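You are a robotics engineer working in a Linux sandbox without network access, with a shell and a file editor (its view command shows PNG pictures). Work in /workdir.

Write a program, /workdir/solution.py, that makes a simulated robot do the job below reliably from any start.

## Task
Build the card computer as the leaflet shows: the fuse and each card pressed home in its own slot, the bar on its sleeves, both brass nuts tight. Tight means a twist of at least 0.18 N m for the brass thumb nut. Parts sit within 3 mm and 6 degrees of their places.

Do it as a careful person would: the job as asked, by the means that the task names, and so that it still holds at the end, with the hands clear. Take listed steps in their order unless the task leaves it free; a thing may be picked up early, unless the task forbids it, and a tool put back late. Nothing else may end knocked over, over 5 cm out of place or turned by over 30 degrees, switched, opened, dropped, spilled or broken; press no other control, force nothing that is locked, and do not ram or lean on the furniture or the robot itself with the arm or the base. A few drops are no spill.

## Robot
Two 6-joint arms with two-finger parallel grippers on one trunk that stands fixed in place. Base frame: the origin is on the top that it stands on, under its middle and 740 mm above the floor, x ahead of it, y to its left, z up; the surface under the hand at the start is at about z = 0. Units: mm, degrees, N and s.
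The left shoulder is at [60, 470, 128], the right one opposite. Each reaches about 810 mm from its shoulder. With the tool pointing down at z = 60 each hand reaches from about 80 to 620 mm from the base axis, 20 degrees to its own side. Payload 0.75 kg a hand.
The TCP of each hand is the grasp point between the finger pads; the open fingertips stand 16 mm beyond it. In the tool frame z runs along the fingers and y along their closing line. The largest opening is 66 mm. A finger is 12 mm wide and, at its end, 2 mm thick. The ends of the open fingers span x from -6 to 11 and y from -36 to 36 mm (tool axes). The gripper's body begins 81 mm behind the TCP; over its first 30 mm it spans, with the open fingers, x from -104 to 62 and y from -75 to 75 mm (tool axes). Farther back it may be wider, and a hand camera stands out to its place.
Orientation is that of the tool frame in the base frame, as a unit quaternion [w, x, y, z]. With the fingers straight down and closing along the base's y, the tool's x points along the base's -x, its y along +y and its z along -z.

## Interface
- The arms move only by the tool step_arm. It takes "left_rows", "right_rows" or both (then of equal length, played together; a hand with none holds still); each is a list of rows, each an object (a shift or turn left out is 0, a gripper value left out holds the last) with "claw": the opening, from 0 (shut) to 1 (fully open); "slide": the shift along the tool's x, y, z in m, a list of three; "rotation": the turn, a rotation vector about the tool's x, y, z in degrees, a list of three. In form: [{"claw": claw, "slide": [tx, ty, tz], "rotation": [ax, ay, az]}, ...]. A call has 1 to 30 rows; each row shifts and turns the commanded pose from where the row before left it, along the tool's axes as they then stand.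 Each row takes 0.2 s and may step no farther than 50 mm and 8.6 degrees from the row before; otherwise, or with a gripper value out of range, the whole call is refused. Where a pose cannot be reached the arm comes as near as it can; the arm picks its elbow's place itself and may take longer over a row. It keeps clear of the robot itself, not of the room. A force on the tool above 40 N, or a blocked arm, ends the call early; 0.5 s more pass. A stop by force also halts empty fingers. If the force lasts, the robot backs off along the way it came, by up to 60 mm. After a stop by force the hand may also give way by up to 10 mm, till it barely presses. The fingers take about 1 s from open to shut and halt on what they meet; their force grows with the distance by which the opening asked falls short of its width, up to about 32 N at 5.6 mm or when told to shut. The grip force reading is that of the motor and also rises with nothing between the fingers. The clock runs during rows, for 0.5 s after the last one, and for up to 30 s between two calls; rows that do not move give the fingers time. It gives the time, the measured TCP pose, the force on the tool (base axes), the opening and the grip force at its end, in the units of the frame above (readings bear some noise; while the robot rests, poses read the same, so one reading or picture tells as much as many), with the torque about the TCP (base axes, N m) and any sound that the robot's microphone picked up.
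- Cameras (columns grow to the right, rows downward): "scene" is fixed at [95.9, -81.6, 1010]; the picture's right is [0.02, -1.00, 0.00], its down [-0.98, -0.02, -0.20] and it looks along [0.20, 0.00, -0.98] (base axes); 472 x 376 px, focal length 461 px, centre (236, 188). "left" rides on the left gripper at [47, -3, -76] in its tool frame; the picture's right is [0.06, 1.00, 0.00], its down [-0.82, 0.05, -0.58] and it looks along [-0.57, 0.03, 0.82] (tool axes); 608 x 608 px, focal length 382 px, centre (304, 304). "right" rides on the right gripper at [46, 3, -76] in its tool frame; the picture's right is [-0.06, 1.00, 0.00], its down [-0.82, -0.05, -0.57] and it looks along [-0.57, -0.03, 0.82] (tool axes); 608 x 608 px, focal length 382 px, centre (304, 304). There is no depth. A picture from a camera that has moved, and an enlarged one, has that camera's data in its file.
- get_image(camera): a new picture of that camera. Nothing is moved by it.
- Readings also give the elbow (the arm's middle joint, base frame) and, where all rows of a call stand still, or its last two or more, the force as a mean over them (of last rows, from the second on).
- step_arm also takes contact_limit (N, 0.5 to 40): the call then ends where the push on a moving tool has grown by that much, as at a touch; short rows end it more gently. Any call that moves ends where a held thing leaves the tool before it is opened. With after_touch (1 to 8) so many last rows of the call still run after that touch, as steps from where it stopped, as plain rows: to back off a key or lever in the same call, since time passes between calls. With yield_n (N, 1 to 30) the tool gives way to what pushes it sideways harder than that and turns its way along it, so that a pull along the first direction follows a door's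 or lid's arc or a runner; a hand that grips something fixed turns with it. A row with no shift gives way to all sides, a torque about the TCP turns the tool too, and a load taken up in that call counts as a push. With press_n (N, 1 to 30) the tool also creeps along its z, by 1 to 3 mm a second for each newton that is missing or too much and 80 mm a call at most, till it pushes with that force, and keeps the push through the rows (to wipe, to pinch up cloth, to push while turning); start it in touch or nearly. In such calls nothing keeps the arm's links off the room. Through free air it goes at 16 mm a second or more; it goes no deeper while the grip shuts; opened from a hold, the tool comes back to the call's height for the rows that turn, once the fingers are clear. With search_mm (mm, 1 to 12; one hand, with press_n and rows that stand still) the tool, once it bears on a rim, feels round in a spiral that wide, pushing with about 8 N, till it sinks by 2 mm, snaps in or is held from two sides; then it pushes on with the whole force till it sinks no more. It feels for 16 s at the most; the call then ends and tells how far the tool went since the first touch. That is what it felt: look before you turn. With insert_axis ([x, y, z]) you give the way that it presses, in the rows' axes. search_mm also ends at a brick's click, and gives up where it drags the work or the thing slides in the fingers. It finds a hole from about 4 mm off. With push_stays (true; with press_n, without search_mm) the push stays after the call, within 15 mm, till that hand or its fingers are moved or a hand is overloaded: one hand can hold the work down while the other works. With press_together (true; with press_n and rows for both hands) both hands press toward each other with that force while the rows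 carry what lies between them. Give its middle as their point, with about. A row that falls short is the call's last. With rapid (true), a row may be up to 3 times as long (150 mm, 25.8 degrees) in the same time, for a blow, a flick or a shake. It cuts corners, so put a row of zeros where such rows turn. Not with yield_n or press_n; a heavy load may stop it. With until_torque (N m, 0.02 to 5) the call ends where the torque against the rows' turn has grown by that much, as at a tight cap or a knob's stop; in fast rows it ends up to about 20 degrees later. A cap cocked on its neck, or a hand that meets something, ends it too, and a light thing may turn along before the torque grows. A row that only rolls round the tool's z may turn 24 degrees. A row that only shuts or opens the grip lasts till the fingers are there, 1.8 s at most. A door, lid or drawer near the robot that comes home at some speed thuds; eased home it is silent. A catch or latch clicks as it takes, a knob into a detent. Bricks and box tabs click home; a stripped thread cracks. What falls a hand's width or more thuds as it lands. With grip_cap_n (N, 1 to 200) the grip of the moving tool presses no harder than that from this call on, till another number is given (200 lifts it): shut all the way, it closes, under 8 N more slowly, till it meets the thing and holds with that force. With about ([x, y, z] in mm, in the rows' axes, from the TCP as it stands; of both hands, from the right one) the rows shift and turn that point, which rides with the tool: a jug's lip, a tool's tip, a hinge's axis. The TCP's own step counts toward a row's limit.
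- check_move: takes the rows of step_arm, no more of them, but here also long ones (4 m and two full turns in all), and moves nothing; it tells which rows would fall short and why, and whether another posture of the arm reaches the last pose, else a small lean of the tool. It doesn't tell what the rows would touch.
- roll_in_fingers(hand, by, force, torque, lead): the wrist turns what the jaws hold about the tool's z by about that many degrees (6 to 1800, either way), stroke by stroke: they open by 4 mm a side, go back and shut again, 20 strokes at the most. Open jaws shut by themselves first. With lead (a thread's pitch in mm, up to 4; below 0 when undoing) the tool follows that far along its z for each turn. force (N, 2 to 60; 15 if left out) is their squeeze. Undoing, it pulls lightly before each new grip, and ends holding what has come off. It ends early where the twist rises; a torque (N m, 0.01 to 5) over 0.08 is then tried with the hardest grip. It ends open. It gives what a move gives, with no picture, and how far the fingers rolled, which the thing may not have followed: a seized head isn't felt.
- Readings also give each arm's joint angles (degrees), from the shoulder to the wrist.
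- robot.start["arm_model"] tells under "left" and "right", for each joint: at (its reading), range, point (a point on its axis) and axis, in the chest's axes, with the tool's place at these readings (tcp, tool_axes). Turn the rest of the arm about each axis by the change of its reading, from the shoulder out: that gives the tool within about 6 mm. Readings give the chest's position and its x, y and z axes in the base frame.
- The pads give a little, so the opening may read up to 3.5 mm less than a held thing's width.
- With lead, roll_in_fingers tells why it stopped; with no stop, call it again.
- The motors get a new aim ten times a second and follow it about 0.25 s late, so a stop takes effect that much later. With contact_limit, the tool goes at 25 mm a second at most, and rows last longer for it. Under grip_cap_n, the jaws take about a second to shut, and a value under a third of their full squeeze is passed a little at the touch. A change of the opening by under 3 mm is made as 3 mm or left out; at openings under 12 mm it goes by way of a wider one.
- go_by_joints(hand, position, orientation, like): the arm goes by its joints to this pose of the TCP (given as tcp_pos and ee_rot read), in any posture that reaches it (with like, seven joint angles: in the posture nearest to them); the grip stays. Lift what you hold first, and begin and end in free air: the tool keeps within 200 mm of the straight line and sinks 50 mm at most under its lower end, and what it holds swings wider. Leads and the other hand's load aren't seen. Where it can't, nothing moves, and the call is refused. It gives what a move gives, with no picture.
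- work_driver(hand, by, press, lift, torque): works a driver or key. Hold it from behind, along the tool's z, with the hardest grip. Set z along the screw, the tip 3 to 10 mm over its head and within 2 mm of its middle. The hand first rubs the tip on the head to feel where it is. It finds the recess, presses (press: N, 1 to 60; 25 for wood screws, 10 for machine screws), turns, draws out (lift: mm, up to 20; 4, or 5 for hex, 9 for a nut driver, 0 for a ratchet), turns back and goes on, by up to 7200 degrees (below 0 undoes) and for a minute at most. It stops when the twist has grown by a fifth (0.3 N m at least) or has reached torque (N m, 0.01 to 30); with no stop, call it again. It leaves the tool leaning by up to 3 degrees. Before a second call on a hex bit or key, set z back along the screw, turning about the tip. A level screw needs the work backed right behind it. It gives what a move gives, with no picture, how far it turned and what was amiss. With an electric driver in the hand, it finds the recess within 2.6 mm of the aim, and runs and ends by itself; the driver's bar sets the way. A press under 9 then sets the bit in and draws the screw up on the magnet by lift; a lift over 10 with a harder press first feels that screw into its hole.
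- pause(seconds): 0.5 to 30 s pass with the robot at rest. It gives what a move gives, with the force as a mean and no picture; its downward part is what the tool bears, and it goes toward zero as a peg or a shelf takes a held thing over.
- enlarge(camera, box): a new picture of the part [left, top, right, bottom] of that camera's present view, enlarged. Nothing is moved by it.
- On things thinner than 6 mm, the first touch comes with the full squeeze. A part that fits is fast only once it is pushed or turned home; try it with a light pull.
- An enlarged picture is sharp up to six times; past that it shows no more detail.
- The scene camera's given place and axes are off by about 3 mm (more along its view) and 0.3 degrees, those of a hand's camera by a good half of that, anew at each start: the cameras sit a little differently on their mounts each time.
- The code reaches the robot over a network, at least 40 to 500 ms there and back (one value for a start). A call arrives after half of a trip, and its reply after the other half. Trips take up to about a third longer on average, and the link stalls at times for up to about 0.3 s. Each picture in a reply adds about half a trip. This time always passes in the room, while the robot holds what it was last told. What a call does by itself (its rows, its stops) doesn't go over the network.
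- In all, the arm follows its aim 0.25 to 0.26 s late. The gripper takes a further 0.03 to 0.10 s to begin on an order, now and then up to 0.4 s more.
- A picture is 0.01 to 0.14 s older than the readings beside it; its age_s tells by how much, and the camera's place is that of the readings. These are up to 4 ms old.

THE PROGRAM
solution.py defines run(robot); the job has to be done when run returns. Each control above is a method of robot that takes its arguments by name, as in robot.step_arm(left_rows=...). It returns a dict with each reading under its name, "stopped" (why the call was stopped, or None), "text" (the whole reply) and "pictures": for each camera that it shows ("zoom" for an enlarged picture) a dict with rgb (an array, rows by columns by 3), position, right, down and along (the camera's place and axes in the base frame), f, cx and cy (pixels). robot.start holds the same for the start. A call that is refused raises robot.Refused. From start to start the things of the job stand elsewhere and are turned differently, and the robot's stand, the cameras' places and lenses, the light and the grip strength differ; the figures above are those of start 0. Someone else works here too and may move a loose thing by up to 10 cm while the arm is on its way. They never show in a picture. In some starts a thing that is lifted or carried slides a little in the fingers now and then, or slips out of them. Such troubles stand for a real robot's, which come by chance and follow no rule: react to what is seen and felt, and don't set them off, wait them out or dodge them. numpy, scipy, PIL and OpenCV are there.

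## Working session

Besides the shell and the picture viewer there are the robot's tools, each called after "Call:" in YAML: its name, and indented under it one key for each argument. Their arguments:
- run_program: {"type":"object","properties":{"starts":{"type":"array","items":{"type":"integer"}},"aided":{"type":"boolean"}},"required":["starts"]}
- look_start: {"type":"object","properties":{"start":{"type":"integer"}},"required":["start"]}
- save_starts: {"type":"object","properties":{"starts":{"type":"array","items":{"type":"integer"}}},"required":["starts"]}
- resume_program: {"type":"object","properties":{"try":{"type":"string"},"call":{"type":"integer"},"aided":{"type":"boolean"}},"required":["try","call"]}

Start 0 reads:
time: 0.0
left_tcp_pos: [346.4, 75.4, 258.8]
left_ee_rot: [-0.004, 0.0, 1.0, 0.005]
left_wrist_force: [0.4, 0.4, 0.3]
left_wrist_torque: [0.03, 0.01, -0.01]
left_gripper_width: 66.1
left_finger_force: 0.1
left_joint angles: [54.0, 32.4, 0.0, 36.3, 0.0, 112.1, 53.9]
left_elbow: [184.1, 299.1, 350.1]
right_tcp_pos: [301.4, -186.2, 304.5]
right_ee_rot: [-0.003, -0.002, 1.0, -0.004]
right_wrist_force: [0.1, 0.6, -1.3]
right_wrist_torque: [0.01, -0.03, -0.01]
right_gripper_width: 66.1
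right_finger_force: 0.1
right_joint angles: [49.6, 5.1, 0.0, 69.0, 0.0, 106.5, 49.4]
right_elbow: [116.0, -405.1, 422.0]
chest position: [-0.0, -0.0, 128.0]
chest axes: [[1.0, 0.0004, 0.0], [-0.0004, 1.0, 0.0], [0.0, 0.0, 1.0]]
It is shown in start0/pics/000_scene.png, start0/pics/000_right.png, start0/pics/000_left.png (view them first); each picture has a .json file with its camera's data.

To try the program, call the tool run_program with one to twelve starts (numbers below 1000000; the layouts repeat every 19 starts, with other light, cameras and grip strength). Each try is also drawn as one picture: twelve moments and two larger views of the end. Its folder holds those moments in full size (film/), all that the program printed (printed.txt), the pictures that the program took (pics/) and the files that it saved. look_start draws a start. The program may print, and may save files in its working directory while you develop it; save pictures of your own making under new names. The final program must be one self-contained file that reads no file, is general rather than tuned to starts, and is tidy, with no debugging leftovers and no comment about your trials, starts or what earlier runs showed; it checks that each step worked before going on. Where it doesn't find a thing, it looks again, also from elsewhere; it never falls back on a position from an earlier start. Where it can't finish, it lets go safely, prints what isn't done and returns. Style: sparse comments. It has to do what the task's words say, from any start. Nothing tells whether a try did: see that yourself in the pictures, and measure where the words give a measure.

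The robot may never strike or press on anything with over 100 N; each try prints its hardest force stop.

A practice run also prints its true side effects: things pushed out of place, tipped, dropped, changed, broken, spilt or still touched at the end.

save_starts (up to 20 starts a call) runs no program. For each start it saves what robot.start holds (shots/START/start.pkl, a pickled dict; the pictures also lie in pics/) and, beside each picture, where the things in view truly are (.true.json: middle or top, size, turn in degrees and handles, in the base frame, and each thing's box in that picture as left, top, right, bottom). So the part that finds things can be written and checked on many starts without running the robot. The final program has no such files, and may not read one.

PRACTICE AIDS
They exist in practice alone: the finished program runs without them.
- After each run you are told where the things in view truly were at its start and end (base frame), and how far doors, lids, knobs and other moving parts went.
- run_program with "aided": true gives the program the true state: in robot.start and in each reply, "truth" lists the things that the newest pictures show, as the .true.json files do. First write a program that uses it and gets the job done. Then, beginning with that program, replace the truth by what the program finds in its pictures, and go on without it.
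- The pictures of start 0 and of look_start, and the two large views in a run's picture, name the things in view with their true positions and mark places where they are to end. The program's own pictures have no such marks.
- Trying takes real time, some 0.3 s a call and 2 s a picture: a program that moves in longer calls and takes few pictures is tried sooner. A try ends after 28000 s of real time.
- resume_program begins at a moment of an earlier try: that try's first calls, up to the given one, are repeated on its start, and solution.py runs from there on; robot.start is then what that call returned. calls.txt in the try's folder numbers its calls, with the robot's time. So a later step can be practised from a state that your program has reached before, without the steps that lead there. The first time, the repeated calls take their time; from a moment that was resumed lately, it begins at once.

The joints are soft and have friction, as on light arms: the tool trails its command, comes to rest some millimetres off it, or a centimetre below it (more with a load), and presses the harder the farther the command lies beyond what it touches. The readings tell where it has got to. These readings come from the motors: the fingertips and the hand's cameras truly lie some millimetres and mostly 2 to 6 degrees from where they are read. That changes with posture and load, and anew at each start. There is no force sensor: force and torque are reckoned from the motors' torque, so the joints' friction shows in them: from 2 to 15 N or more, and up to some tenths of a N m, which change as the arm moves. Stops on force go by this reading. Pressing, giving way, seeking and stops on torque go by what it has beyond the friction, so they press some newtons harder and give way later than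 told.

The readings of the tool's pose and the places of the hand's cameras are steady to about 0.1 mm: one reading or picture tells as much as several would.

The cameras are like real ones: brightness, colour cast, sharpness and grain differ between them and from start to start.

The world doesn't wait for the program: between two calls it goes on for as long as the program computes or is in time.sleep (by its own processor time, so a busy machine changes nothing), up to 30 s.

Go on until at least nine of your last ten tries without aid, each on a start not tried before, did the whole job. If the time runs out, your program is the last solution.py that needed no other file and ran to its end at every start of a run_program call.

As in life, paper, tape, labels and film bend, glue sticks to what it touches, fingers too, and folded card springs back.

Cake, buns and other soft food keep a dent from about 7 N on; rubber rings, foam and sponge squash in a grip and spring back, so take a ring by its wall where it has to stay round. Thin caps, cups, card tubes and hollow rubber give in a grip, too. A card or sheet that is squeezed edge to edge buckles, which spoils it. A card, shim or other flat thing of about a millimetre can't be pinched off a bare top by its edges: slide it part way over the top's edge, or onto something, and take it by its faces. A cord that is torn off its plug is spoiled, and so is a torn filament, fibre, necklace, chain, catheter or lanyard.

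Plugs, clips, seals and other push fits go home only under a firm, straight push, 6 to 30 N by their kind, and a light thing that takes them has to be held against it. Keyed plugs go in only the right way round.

```bash
cd /workdir; ls -laR . | head -50; for f in start0/pics/*.json; do echo $f; cat $f; echo; done; nproc; free -g; python3 -c "import cv2, scipy, numpy; print(cv2.__version__, scipy.__version__, numpy.__version__)"; python3 --version
```

```text
.:
total 16
drwxr-xr-x  4 agent agent 4096 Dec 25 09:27 .
drwxr-xr-x 22 root  root  4096 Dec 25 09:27 ..
drwxr-xr-x  2 agent agent 4096 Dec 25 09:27 pics
drwxr-xr-x  3 agent agent 4096 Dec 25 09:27 start0

./pics:
total 8
drwxr-xr-x 2 agent agent 4096 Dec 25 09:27 .
drwxr-xr-x 4 agent agent 4096 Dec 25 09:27 ..

./start0:
total 12
drwxr-xr-x 3 agent agent 4096 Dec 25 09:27 .
drwxr-xr-x 4 agent agent 4096 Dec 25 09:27 ..
drwxr-xr-x 2 agent agent 4096 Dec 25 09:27 pics

./start0/pics:
total 1272
drwxr-xr-x 2 agent agent   4096 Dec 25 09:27 .
drwxr-xr-x 3 agent agent   4096 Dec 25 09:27 ..
-rw-r--r-- 1 agent agent    193 Jan  1  1970 000_left.json
-rw-r--r-- 1 agent agent 464918 Jan  1  1970 000_left.png
-rw-r--r-- 1 agent agent    195 Jan  1  1970 000_right.json
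-rw-r--r-- 1 agent agent 553797 Jan  1  1970 000_right.png
-rw-r--r-- 1 agent agent    195 Jan  1  1970 000_scene.json
-rw-r--r-- 1 agent agent 258022 Jan  1  1970 000_scene.png
start0/pics/000_left.json
{"position": [301.9, 73.1, 335.6], "right": [-0.0588, 0.9982, 0.0113], "down": [0.8217, 0.042, 0.5683], "along": [0.5668, 0.0427, -0.8227], "f": 381.9, "cx": 304.0, "cy": 304.0, "age_s": 0.034}
start0/pics/000_right.json
{"position": [254.9, -183.8, 381.2], "right": [0.056, 0.9984, -0.0069], "down": [0.8206, -0.0421, 0.57], "along": [0.5688, -0.0375, -0.8216], "f": 381.9, "cx": 304.0, "cy": 304.0, "age_s": 0.034}
start0/pics/000_scene.json
{"position": [95.9, -81.6, 1010.0], "right": [0.0236, -0.9997, 0.0], "down": [-0.9786, -0.0231, -0.2046], "along": [0.2045, 0.0048, -0.9789], "f": 461.2, "cx": 236.0, "cy": 188.0, "age_s": 0.049}
2
               total        used        free      shared  buff/cache   available
Mem:               3           0           3           0           0           3
Swap:              0           0           0
4.12.0 1.16.1 2.3.5
Python 3.13.15
```

View /workdir/start0/pics/000_scene.png

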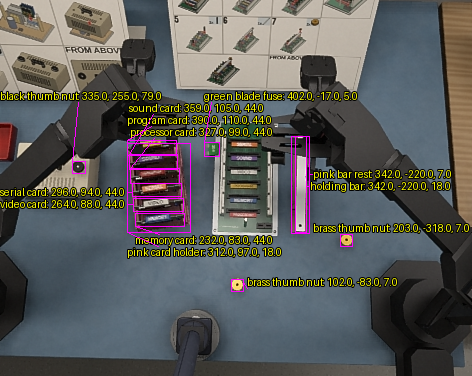

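View /workdir/start0/pics/000_right.png

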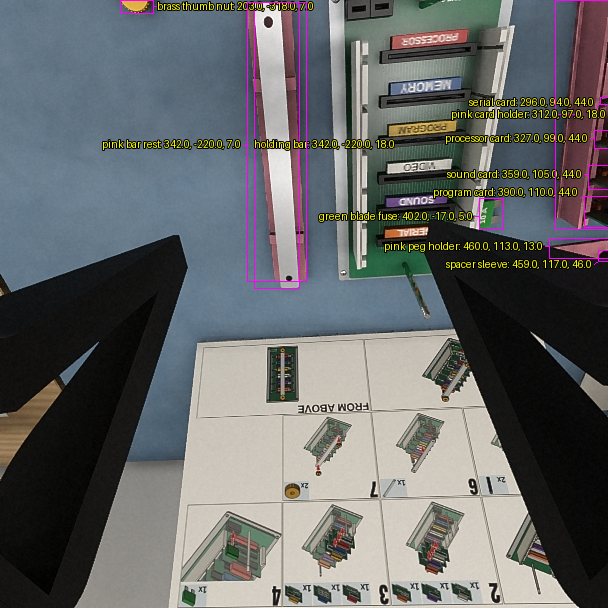

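View /workdir/start0/pics/000_left.png

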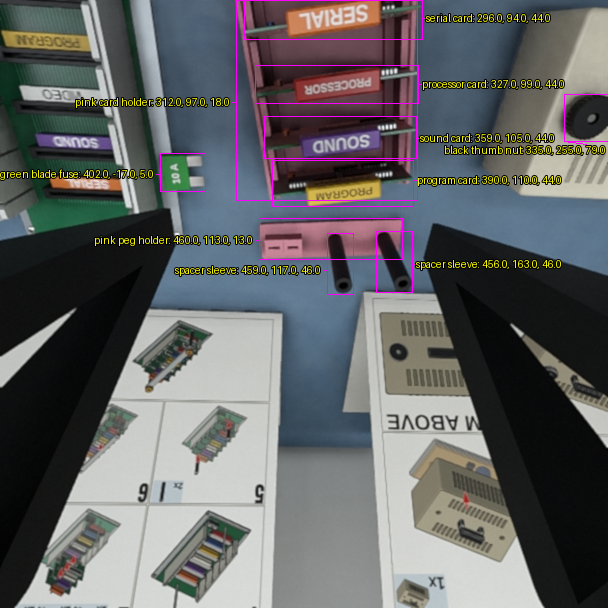

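Call:
save_starts:
  starts: [0,1,2,3,4,5,6,7,8,9,10,11,12,13,14,15,16,17,18]

```text
shots/0: start.pkl, pics/000_scene.true.json, pics/000_right.true.json, pics/000_left.true.json
shots/1: start.pkl, pics/000_scene.true.json, pics/000_right.true.json, pics/000_left.true.json
shots/2: start.pkl, pics/000_scene.true.json, pics/000_right.true.json, pics/000_left.true.json
shots/3: start.pkl, pics/000_scene.true.json, pics/000_right.true.json, pics/000_left.true.json
shots/4: start.pkl, pics/000_scene.true.json, pics/000_right.true.json, pics/000_left.true.json
shots/5: start.pkl, pics/000_scene.true.json, pics/000_right.true.json, pics/000_left.true.json
shots/6: start.pkl, pics/000_scene.true.json, pics/000_right.true.json, pics/000_left.true.json
shots/7: start.pkl, pics/000_scene.true.json, pics/000_right.true.json, pics/000_left.true.json
shots/8: start.pkl, pics/000_scene.true.json, pics/000_right.true.json, pics/000_left.true.json
shots/9: start.pkl, pics/000_scene.true.json, pics/000_right.true.json, pics/000_left.true.json
shots/10: start.pkl, pics/000_scene.true.json, pics/000_right.true.json, pics/000_left.true.json
shots/11: start.pkl, pics/000_scene.true.json, pics/000_right.true.json, pics/000_left.true.json
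shots/12: start.pkl, pics/000_scene.true.json, pics/000_right.true.json, pics/000_left.true.json
shots/13: start.pkl, pics/000_scene.true.json, pics/000_right.true.json, pics/000_left.true.json
shots/14: start.pkl, pics/000_scene.true.json, pics/000_right.true.json, pics/000_left.true.json
shots/15: start.pkl, pics/000_scene.true.json, pics/000_right.true.json, pics/000_left.true.json
shots/16: start.pkl, pics/000_scene.true.json, pics/000_right.true.json, pics/000_left.true.json
shots/17: start.pkl, pics/000_scene.true.json, pics/000_right.true.json, pics/000_left.true.json
shots/18: start.pkl, pics/000_scene.true.json, pics/000_right.true.json, pics/000_left.true.json
```

Call:
look_start:
  start: 1

```text
time: 0.0
left_tcp_pos: [396.9, 469.7, 285.6]
left_ee_rot: [-0.004, -0.001, 1.0, 0.001]
left_wrist_force: [0.1, 0.7, -0.1]
left_wrist_torque: [0.0, 0.02, 0.0]
left_gripper_width: 66.0
left_finger_force: 0.1
left_joint angles: [0.1, -3.0, 0.0, 82.5, -0.1, 101.0, 0.1]
left_elbow: [104.1, 470.1, 430.9]
right_tcp_pos: [329.6, -258.3, 289.7]
right_ee_rot: [-0.003, -0.001, 1.0, -0.004]
right_wrist_force: [-0.2, 0.0, 0.0]
right_wrist_torque: [0.01, 0.03, 0.01]
right_gripper_width: 66.0
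right_finger_force: 0.0
right_joint angles: [38.2, -1.7, 0.0, 80.2, -0.1, 102.0, 38.0]
right_elbow: [99.8, -438.9, 429.9]
chest position: [-0.1, -0.2, 127.8]
chest axes: [[1.0, 0.0, 0.0], [0.0, 1.0, 0.0], [0.0, 0.0, 1.0]]
pictures: runs/002_start1/pics/000_scene.png, runs/002_start1/pics/000_right.png, runs/002_start1/pics/000_left.png
```

```bash
cd /workdir; ls shots/0 shots/0/pics; cat shots/0/pics/000_scene.true.json; echo; cat shots/0/pics/000_left.true.json; python3 -c "
import pickle
d=pickle.load(open('shots/0/start.pkl','rb'))
for k,v in d.items():
    if k=='pictures':
        for c,p in v.items(): print(c,{a:(b if a!='rgb' else b.shape) for a,b in p.items()})
    else: print(k,':',v)
"
```

```text
shots/0:
pics
start.pkl

shots/0/pics:
000_left.json
000_left.png
000_left.true.json
000_right.json
000_right.png
000_right.true.json
000_scene.json
000_scene.png
000_scene.true.json
{"time_s": 0.0, "things": [{"name": "holding bar", "centre": [342.0, -220.0, 18.0], "size": [20.0, 248.0, 8.0], "yaw": -92.0, "tilt": 0, "foot_top_z": [14.0, 22.0], "box": [295, 136, 306, 232]}, {"name": "spacer sleeve", "centre": [456.0, 163.0, 46.0], "size": [14.0, 14.0, 81.0], "yaw": 95.0, "tilt": 0, "foot_top_z": [6.0, 87.0]}, {"name": "spacer sleeve", "centre": [459.0, 117.0, 46.0], "size": [14.0, 14.0, 81.0], "yaw": 95.0, "tilt": 0, "foot_top_z": [6.0, 87.0]}, {"name": "processor card", "centre": [327.0, 99.0, 44.0], "size": [100.0, 12.0, 76.0], "yaw": -80.0, "tilt": 2, "foot_top_z": [6.0, 82.0], "box": [130, 168, 179, 183]}, {"name": "memory card", "centre": [232.0, 83.0, 44.0], "size": [100.0, 12.0, 76.0], "yaw": -80.0, "tilt": 2, "foot_top_z": [6.0, 82.0], "box": [135, 213, 184, 226]}, {"name": "program card", "centre": [390.0, 110.0, 44.0], "size": [100.0, 12.0, 76.0], "yaw":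 -80.0, "tilt": 2, "foot_top_z": [6.0, 82.0], "box": [127, 140, 176, 155]}, {"name": "video card", "centre": [264.0, 88.0, 44.0], "size": [100.0, 12.0, 76.0], "yaw": -80.0, "tilt": 2, "foot_top_z": [6.0, 82.0], "box": [133, 198, 183, 211]}, {"name": "sound card", "centre": [359.0, 105.0, 44.0], "size": [100.0, 12.0, 76.0], "yaw": -80.0, "tilt": 2, "foot_top_z": [6.0, 82.0], "box": [129, 154, 177, 169]}, {"name": "serial card", "centre": [296.0, 94.0, 44.0], "size": [100.0, 12.0, 76.0], "yaw": -80.0, "tilt": 2, "foot_top_z": [6.0, 82.0], "box": [132, 183, 181, 196]}, {"name": "green blade fuse", "centre": [402.0, -17.0, 5.0], "size": [29.0, 9.0, 33.0], "yaw": 1.0, "tilt": 75, "foot_top_z": [-3.0, 14.0], "box": [204, 142, 219, 156]}, {"name": "brass thumb nut", "centre": [102.0, -83.0, 7.0], "size": [25.0, 25.0, 13.0], "yaw": -34.0, "tilt": 0, "foot_top_z": [0.0, 13.0], "box": [231, 279, 243, 291]}, {"name": "brass thumb nut", "centre": [203.0, -318.0, 7.0], "size": [25.0, 25.0, 13.0], "yaw": 169.0, "tilt": 0, "foot_top_z": [0.0, 13.0], "box": [340, 234, 352, 246]}, {"name": "pink card holder", "centre": [312.0, 97.0, 18.0], "size": [116.0, 188.0, 36.0], "yaw": -80.0, "tilt": 0, "foot_top_z": [0.0, 36.0], "box": [127, 143, 190, 232]}, {"name": "black thumb nut", "centre": [335.0, 255.0, 79.0], "size": [25.0, 25.0, 13.0], "yaw": -90.0, "tilt": 0, "foot_top_z": [73.0, 86.0], "box": [72, 161, 85, 173]}, {"name": "pink peg holder", "centre": [460.0, 113.0, 13.0], "size": [132.0, 36.0, 26.0], "yaw": -85.0, "tilt": 0, "foot_top_z": [0.0, 26.0]}, {"name": "pink bar rest", "centre": [342.0, -220.0, 7.0], "size": [36.0, 250.0, 14.0], "yaw": -92.0, "tilt": 0, "foot_top_z": [0.0, 14.0], "box": [291, 136, 309, 233]}]}
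{"time_s": 0.0, "things": [{"name": "holding bar", "centre": [342.0, -220.0, 18.0], "size": [20.0, 248.0, 8.0], "yaw": -92.0, "tilt": 0, "foot_top_z": [14.0, 22.0]}, {"name": "spacer sleeve", "centre": [456.0, 163.0, 46.0], "size": [14.0, 14.0, 81.0], "yaw": 95.0, "tilt": 0, "foot_top_z": [6.0, 87.0], "box": [376, 231, 412, 292]}, {"name": "spacer sleeve", "centre": [459.0, 117.0, 46.0], "size": [14.0, 14.0, 81.0], "yaw": 95.0, "tilt": 0, "foot_top_z": [6.0, 87.0], "box": [327, 233, 353, 294]}, {"name": "processor card", "centre": [327.0, 99.0, 44.0], "size": [100.0, 12.0, 76.0], "yaw": -80.0, "tilt": 2, "foot_top_z": [6.0, 82.0], "box": [255, 65, 418, 103]}, {"name": "memory card", "centre": [232.0, 83.0, 44.0], "size": [100.0, 12.0, 76.0], "yaw": -80.0, "tilt": 2, "foot_top_z": [6.0, 82.0]}, {"name": "program card", "centre": [390.0, 110.0, 44.0], "size": [100.0, 12.0, 76.0], "yaw": -80.0, "tilt": 2, "foot_top_z": [6.0, 82.0], "box": [272, 160, 413, 206]}, {"name": "video card", "centre": [264.0, 88.0, 44.0], "size": [100.0, 12.0, 76.0], "yaw": -80.0, "tilt": 2, "foot_top_z": [6.0, 82.0]}, {"name": "sound card", "centre": [359.0, 105.0, 44.0], "size": [100.0, 12.0, 76.0], "yaw": -80.0, "tilt": 2, "foot_top_z": [6.0, 82.0], "box": [264, 116, 416, 158]}, {"name": "serial card", "centre": [296.0, 94.0, 44.0], "size": [100.0, 12.0, 76.0], "yaw": -80.0, "tilt": 2, "foot_top_z": [6.0, 82.0], "box": [244, 0, 422, 39]}, {"name": "green blade fuse", "centre": [402.0, -17.0, 5.0], "size": [29.0, 9.0, 33.0], "yaw": 1.0, "tilt": 75, "foot_top_z": [-3.0, 14.0], "box": [160, 153, 205, 191]}, {"name": "brass thumb nut", "centre": [102.0, -83.0, 7.0], "size": [25.0, 25.0, 13.0], "yaw": -34.0, "tilt": 0, "foot_top_z": [0.0, 13.0]}, {"name": "brass thumb nut", "centre": [203.0, -318.0,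 7.0], "size": [25.0, 25.0, 13.0], "yaw": 169.0, "tilt": 0, "foot_top_z": [0.0, 13.0]}, {"name": "pink card holder", "centre": [312.0, 97.0, 18.0], "size": [116.0, 188.0, 36.0], "yaw": -80.0, "tilt": 0, "foot_top_z": [0.0, 36.0], "box": [236, 0, 417, 200]}, {"name": "black thumb nut", "centre": [335.0, 255.0, 79.0], "size": [25.0, 25.0, 13.0], "yaw": -90.0, "tilt": 0, "foot_top_z": [73.0, 86.0], "box": [564, 94, 608, 141]}, {"name": "pink peg holder", "centre": [460.0, 113.0, 13.0], "size": [132.0, 36.0, 26.0], "yaw": -85.0, "tilt": 0, "foot_top_z": [0.0, 26.0], "box": [259, 218, 402, 259]}, {"name": "pink bar rest", "centre": [342.0, -220.0, 7.0], "size": [36.0, 250.0, 14.0], "yaw": -92.0, "tilt": 0, "foot_top_z": [0.0, 14.0]}]}stopped : None
text : time: 0.0
left_tcp_pos: [346.4, 75.4, 258.8]
left_ee_rot: [-0.004, 0.0, 1.0, 0.005]
left_wrist_force: [0.4, 0.4, 0.3]
left_wrist_torque: [0.03, 0.01, -0.01]
left_gripper_width: 66.1
left_finger_force: 0.1
left_joint angles: [54.0, 32.4, 0.0, 36.3, 0.0, 112.1, 53.9]
left_elbow: [184.1, 299.1, 350.1]
right_tcp_pos: [301.4, -186.2, 304.5]
right_ee_rot: [-0.003, -0.002, 1.0, -0.004]
right_wrist_force: [0.1, 0.6, -1.3]
right_wrist_torque: [0.01, -0.03, -0.01]
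right_gripper_width: 66.1
right_finger_force: 0.1
right_joint angles: [49.6, 5.1, 0.0, 69.0, 0.0, 106.5, 49.4]
right_elbow: [116.0, -405.1, 422.0]
chest position: [-0.0, -0.0, 128.0]
chest axes: [[1.0, 0.0004, 0.0], [-0.0004, 1.0, 0.0], [0.0, 0.0, 1.0]]
time : 0.0
left_tcp_pos : [346.4, 75.4, 258.8]
left_ee_rot : [-0.004, 0.0, 1.0, 0.005]
left_wrist_force : [0.4, 0.4, 0.3]
left_wrist_torque : [0.03, 0.01, -0.01]
left_gripper_width : 66.1
left_finger_force : 0.1
left_joint angles : [54.0, 32.4, 0.0, 36.3, 0.0, 112.1, 53.9]
left_elbow : [184.1, 299.1, 350.1]
right_tcp_pos : [301.4, -186.2, 304.5]
right_ee_rot : [-0.003, -0.002, 1.0, -0.004]
right_wrist_force : [0.1, 0.6, -1.3]
right_wrist_torque : [0.01, -0.03, -0.01]
right_gripper_width : 66.1
right_finger_force : 0.1
right_joint angles : [49.6, 5.1, 0.0, 69.0, 0.0, 106.5, 49.4]
right_elbow : [116.0, -405.1, 422.0]
chest position : [-0.0, -0.0, 128.0]
chest axes : [[1.0, 0.0004, 0.0], [-0.0004, 1.0, 0.0], [0.0, 0.0, 1.0]]
scene {'position': array([  95.9,  -81.6, 1010. ]), 'right': array([ 0.0236, -0.9997,  0.    ]), 'down': array([-0.9786, -0.0231, -0.2046]), 'along': array([ 0.2045,  0.0048, -0.9789]), 'f': 461.2, 'cx': 236.0, 'cy': 188.0, 'age_s': 0.049, 'rgb': (376, 472, 3)}
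right {'position': array([ 254.9, -183.8,  381.2]), 'right': array([ 0.056 ,  0.9984, -0.0069]), 'down': array([ 0.8206, -0.0421,  0.57  ]), 'along': array([ 0.5688, -0.0375, -0.8216]), 'f': 381.9, 'cx': 304.0, 'cy': 304.0, 'age_s': 0.034, 'rgb': (608, 608, 3)}
left {'position': array([301.9,  73.1, 335.6]), 'right': array([-0.0588,  0.9982,  0.0113]), 'down': array([0.8217, 0.042 , 0.5683]), 'along': array([ 0.5668,  0.0427, -0.8227]), 'f': 381.9, 'cx': 304.0, 'cy': 304.0, 'age_s': 0.034, 'rgb': (608, 608, 3)}
arm_model : {'left': {'at': [54.03, 32.35, 0.0, 36.35, 0.03, 112.1, 53.93], 'range': [[-175.0, 175.0], [-104.0, 70.0], [0.0, 0.0], [2.0, 178.0], [-175.0, 175.0], [-105.0, 126.0], [-175.0, 175.0]], 'point': [[60.0, 470.0, -48.0], [60.0, 470.0, 0.0], [60.0, 470.0, 0.0], [183.9, 299.4, 221.6], [293.3, 148.6, 294.2], [348.1, 73.2, 330.6], [347.1, 74.3, 225.8]], 'axis': [[0.0, 0.0, -1.0], [0.8093, 0.5874, 0.0], [0.0, 0.0, 0.0], [0.8093, 0.5874, 0.0], [-0.5473, 0.754, -0.3632], [0.8094, 0.5873, -0.0005], [0.0086, -0.0111, 0.9999]], 'slides': [False, False, False, False, False, False, False], 'tcp': [346.4, 75.4, 130.8], 'tool_axes': [[-1.0, 0.0011, 0.0079], [0.0012, 0.9999, 0.011], [-0.0078, 0.0111, -0.9999]]}, 'right': {'at': [49.59, 5.05, 0.0, 68.95, 0.05, 106.51, 49.36], 'range': [[-175.0, 175.0], [-104.0, 70.0], [0.0, 0.0], [2.0, 178.0], [-175.0, 175.0], [-105.0, 126.0], [-175.0, 175.0]], 'point': [[60.0, -470.0, -48.0], [60.0, -470.0, 0.0], [60.0, -470.0, 0.0], [115.6, -404.7, 293.6], [240.2, -258.3, 348.7], [302.5, -185.1, 376.3], [301.9, -185.8, 271.6]], 'axis': [[0.0, 0.0, 1.0], [-0.7614, 0.6483, 0.0], [0.0, 0.0, 0.0], [-0.7614, 0.6483, 0.0], [0.6232, 0.7319, 0.2756], [-0.7616, 0.6481, 0.0008], [-0.0063, -0.0063, -1.0]], 'slides': [False, False, False, False, False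, False, False], 'tcp': [301.3, -186.4, 176.6], 'tool_axes': [[-1.0, -0.0034, 0.0056], [-0.0035, 1.0, -0.0063], [-0.0056, -0.0063, -1.0]]}}
```

```bash
cd /workdir; python3 -c "
import cv2,numpy as np
ims=[cv2.imread(f'shots/{i}/pics/000_scene.png') for i in range(19)]
print([i.shape for i in ims])
ims.append(np.zeros_like(ims[0]))
for k in range(2):
    sub=ims[k*9:k*9+9] if k==0 else ims[9:18]
    rows=[np.hstack(sub[r*3:r*3+3]) for r in range(3)]
    cv2.imwrite(f'pics/mosaic{k}.png',np.vstack(rows))
"
```

```text
[(376, 472, 3), (376, 472, 3), (376, 472, 3), (376, 472, 3), (376, 472, 3), (376, 472, 3), (376, 472, 3), (376, 472, 3), (376, 472, 3), (376, 472, 3), (376, 472, 3), (376, 472, 3), (376, 472, 3), (376, 472, 3), (376, 472, 3), (376, 472, 3), (376, 472, 3), (376, 472, 3), (376, 472, 3)]
```

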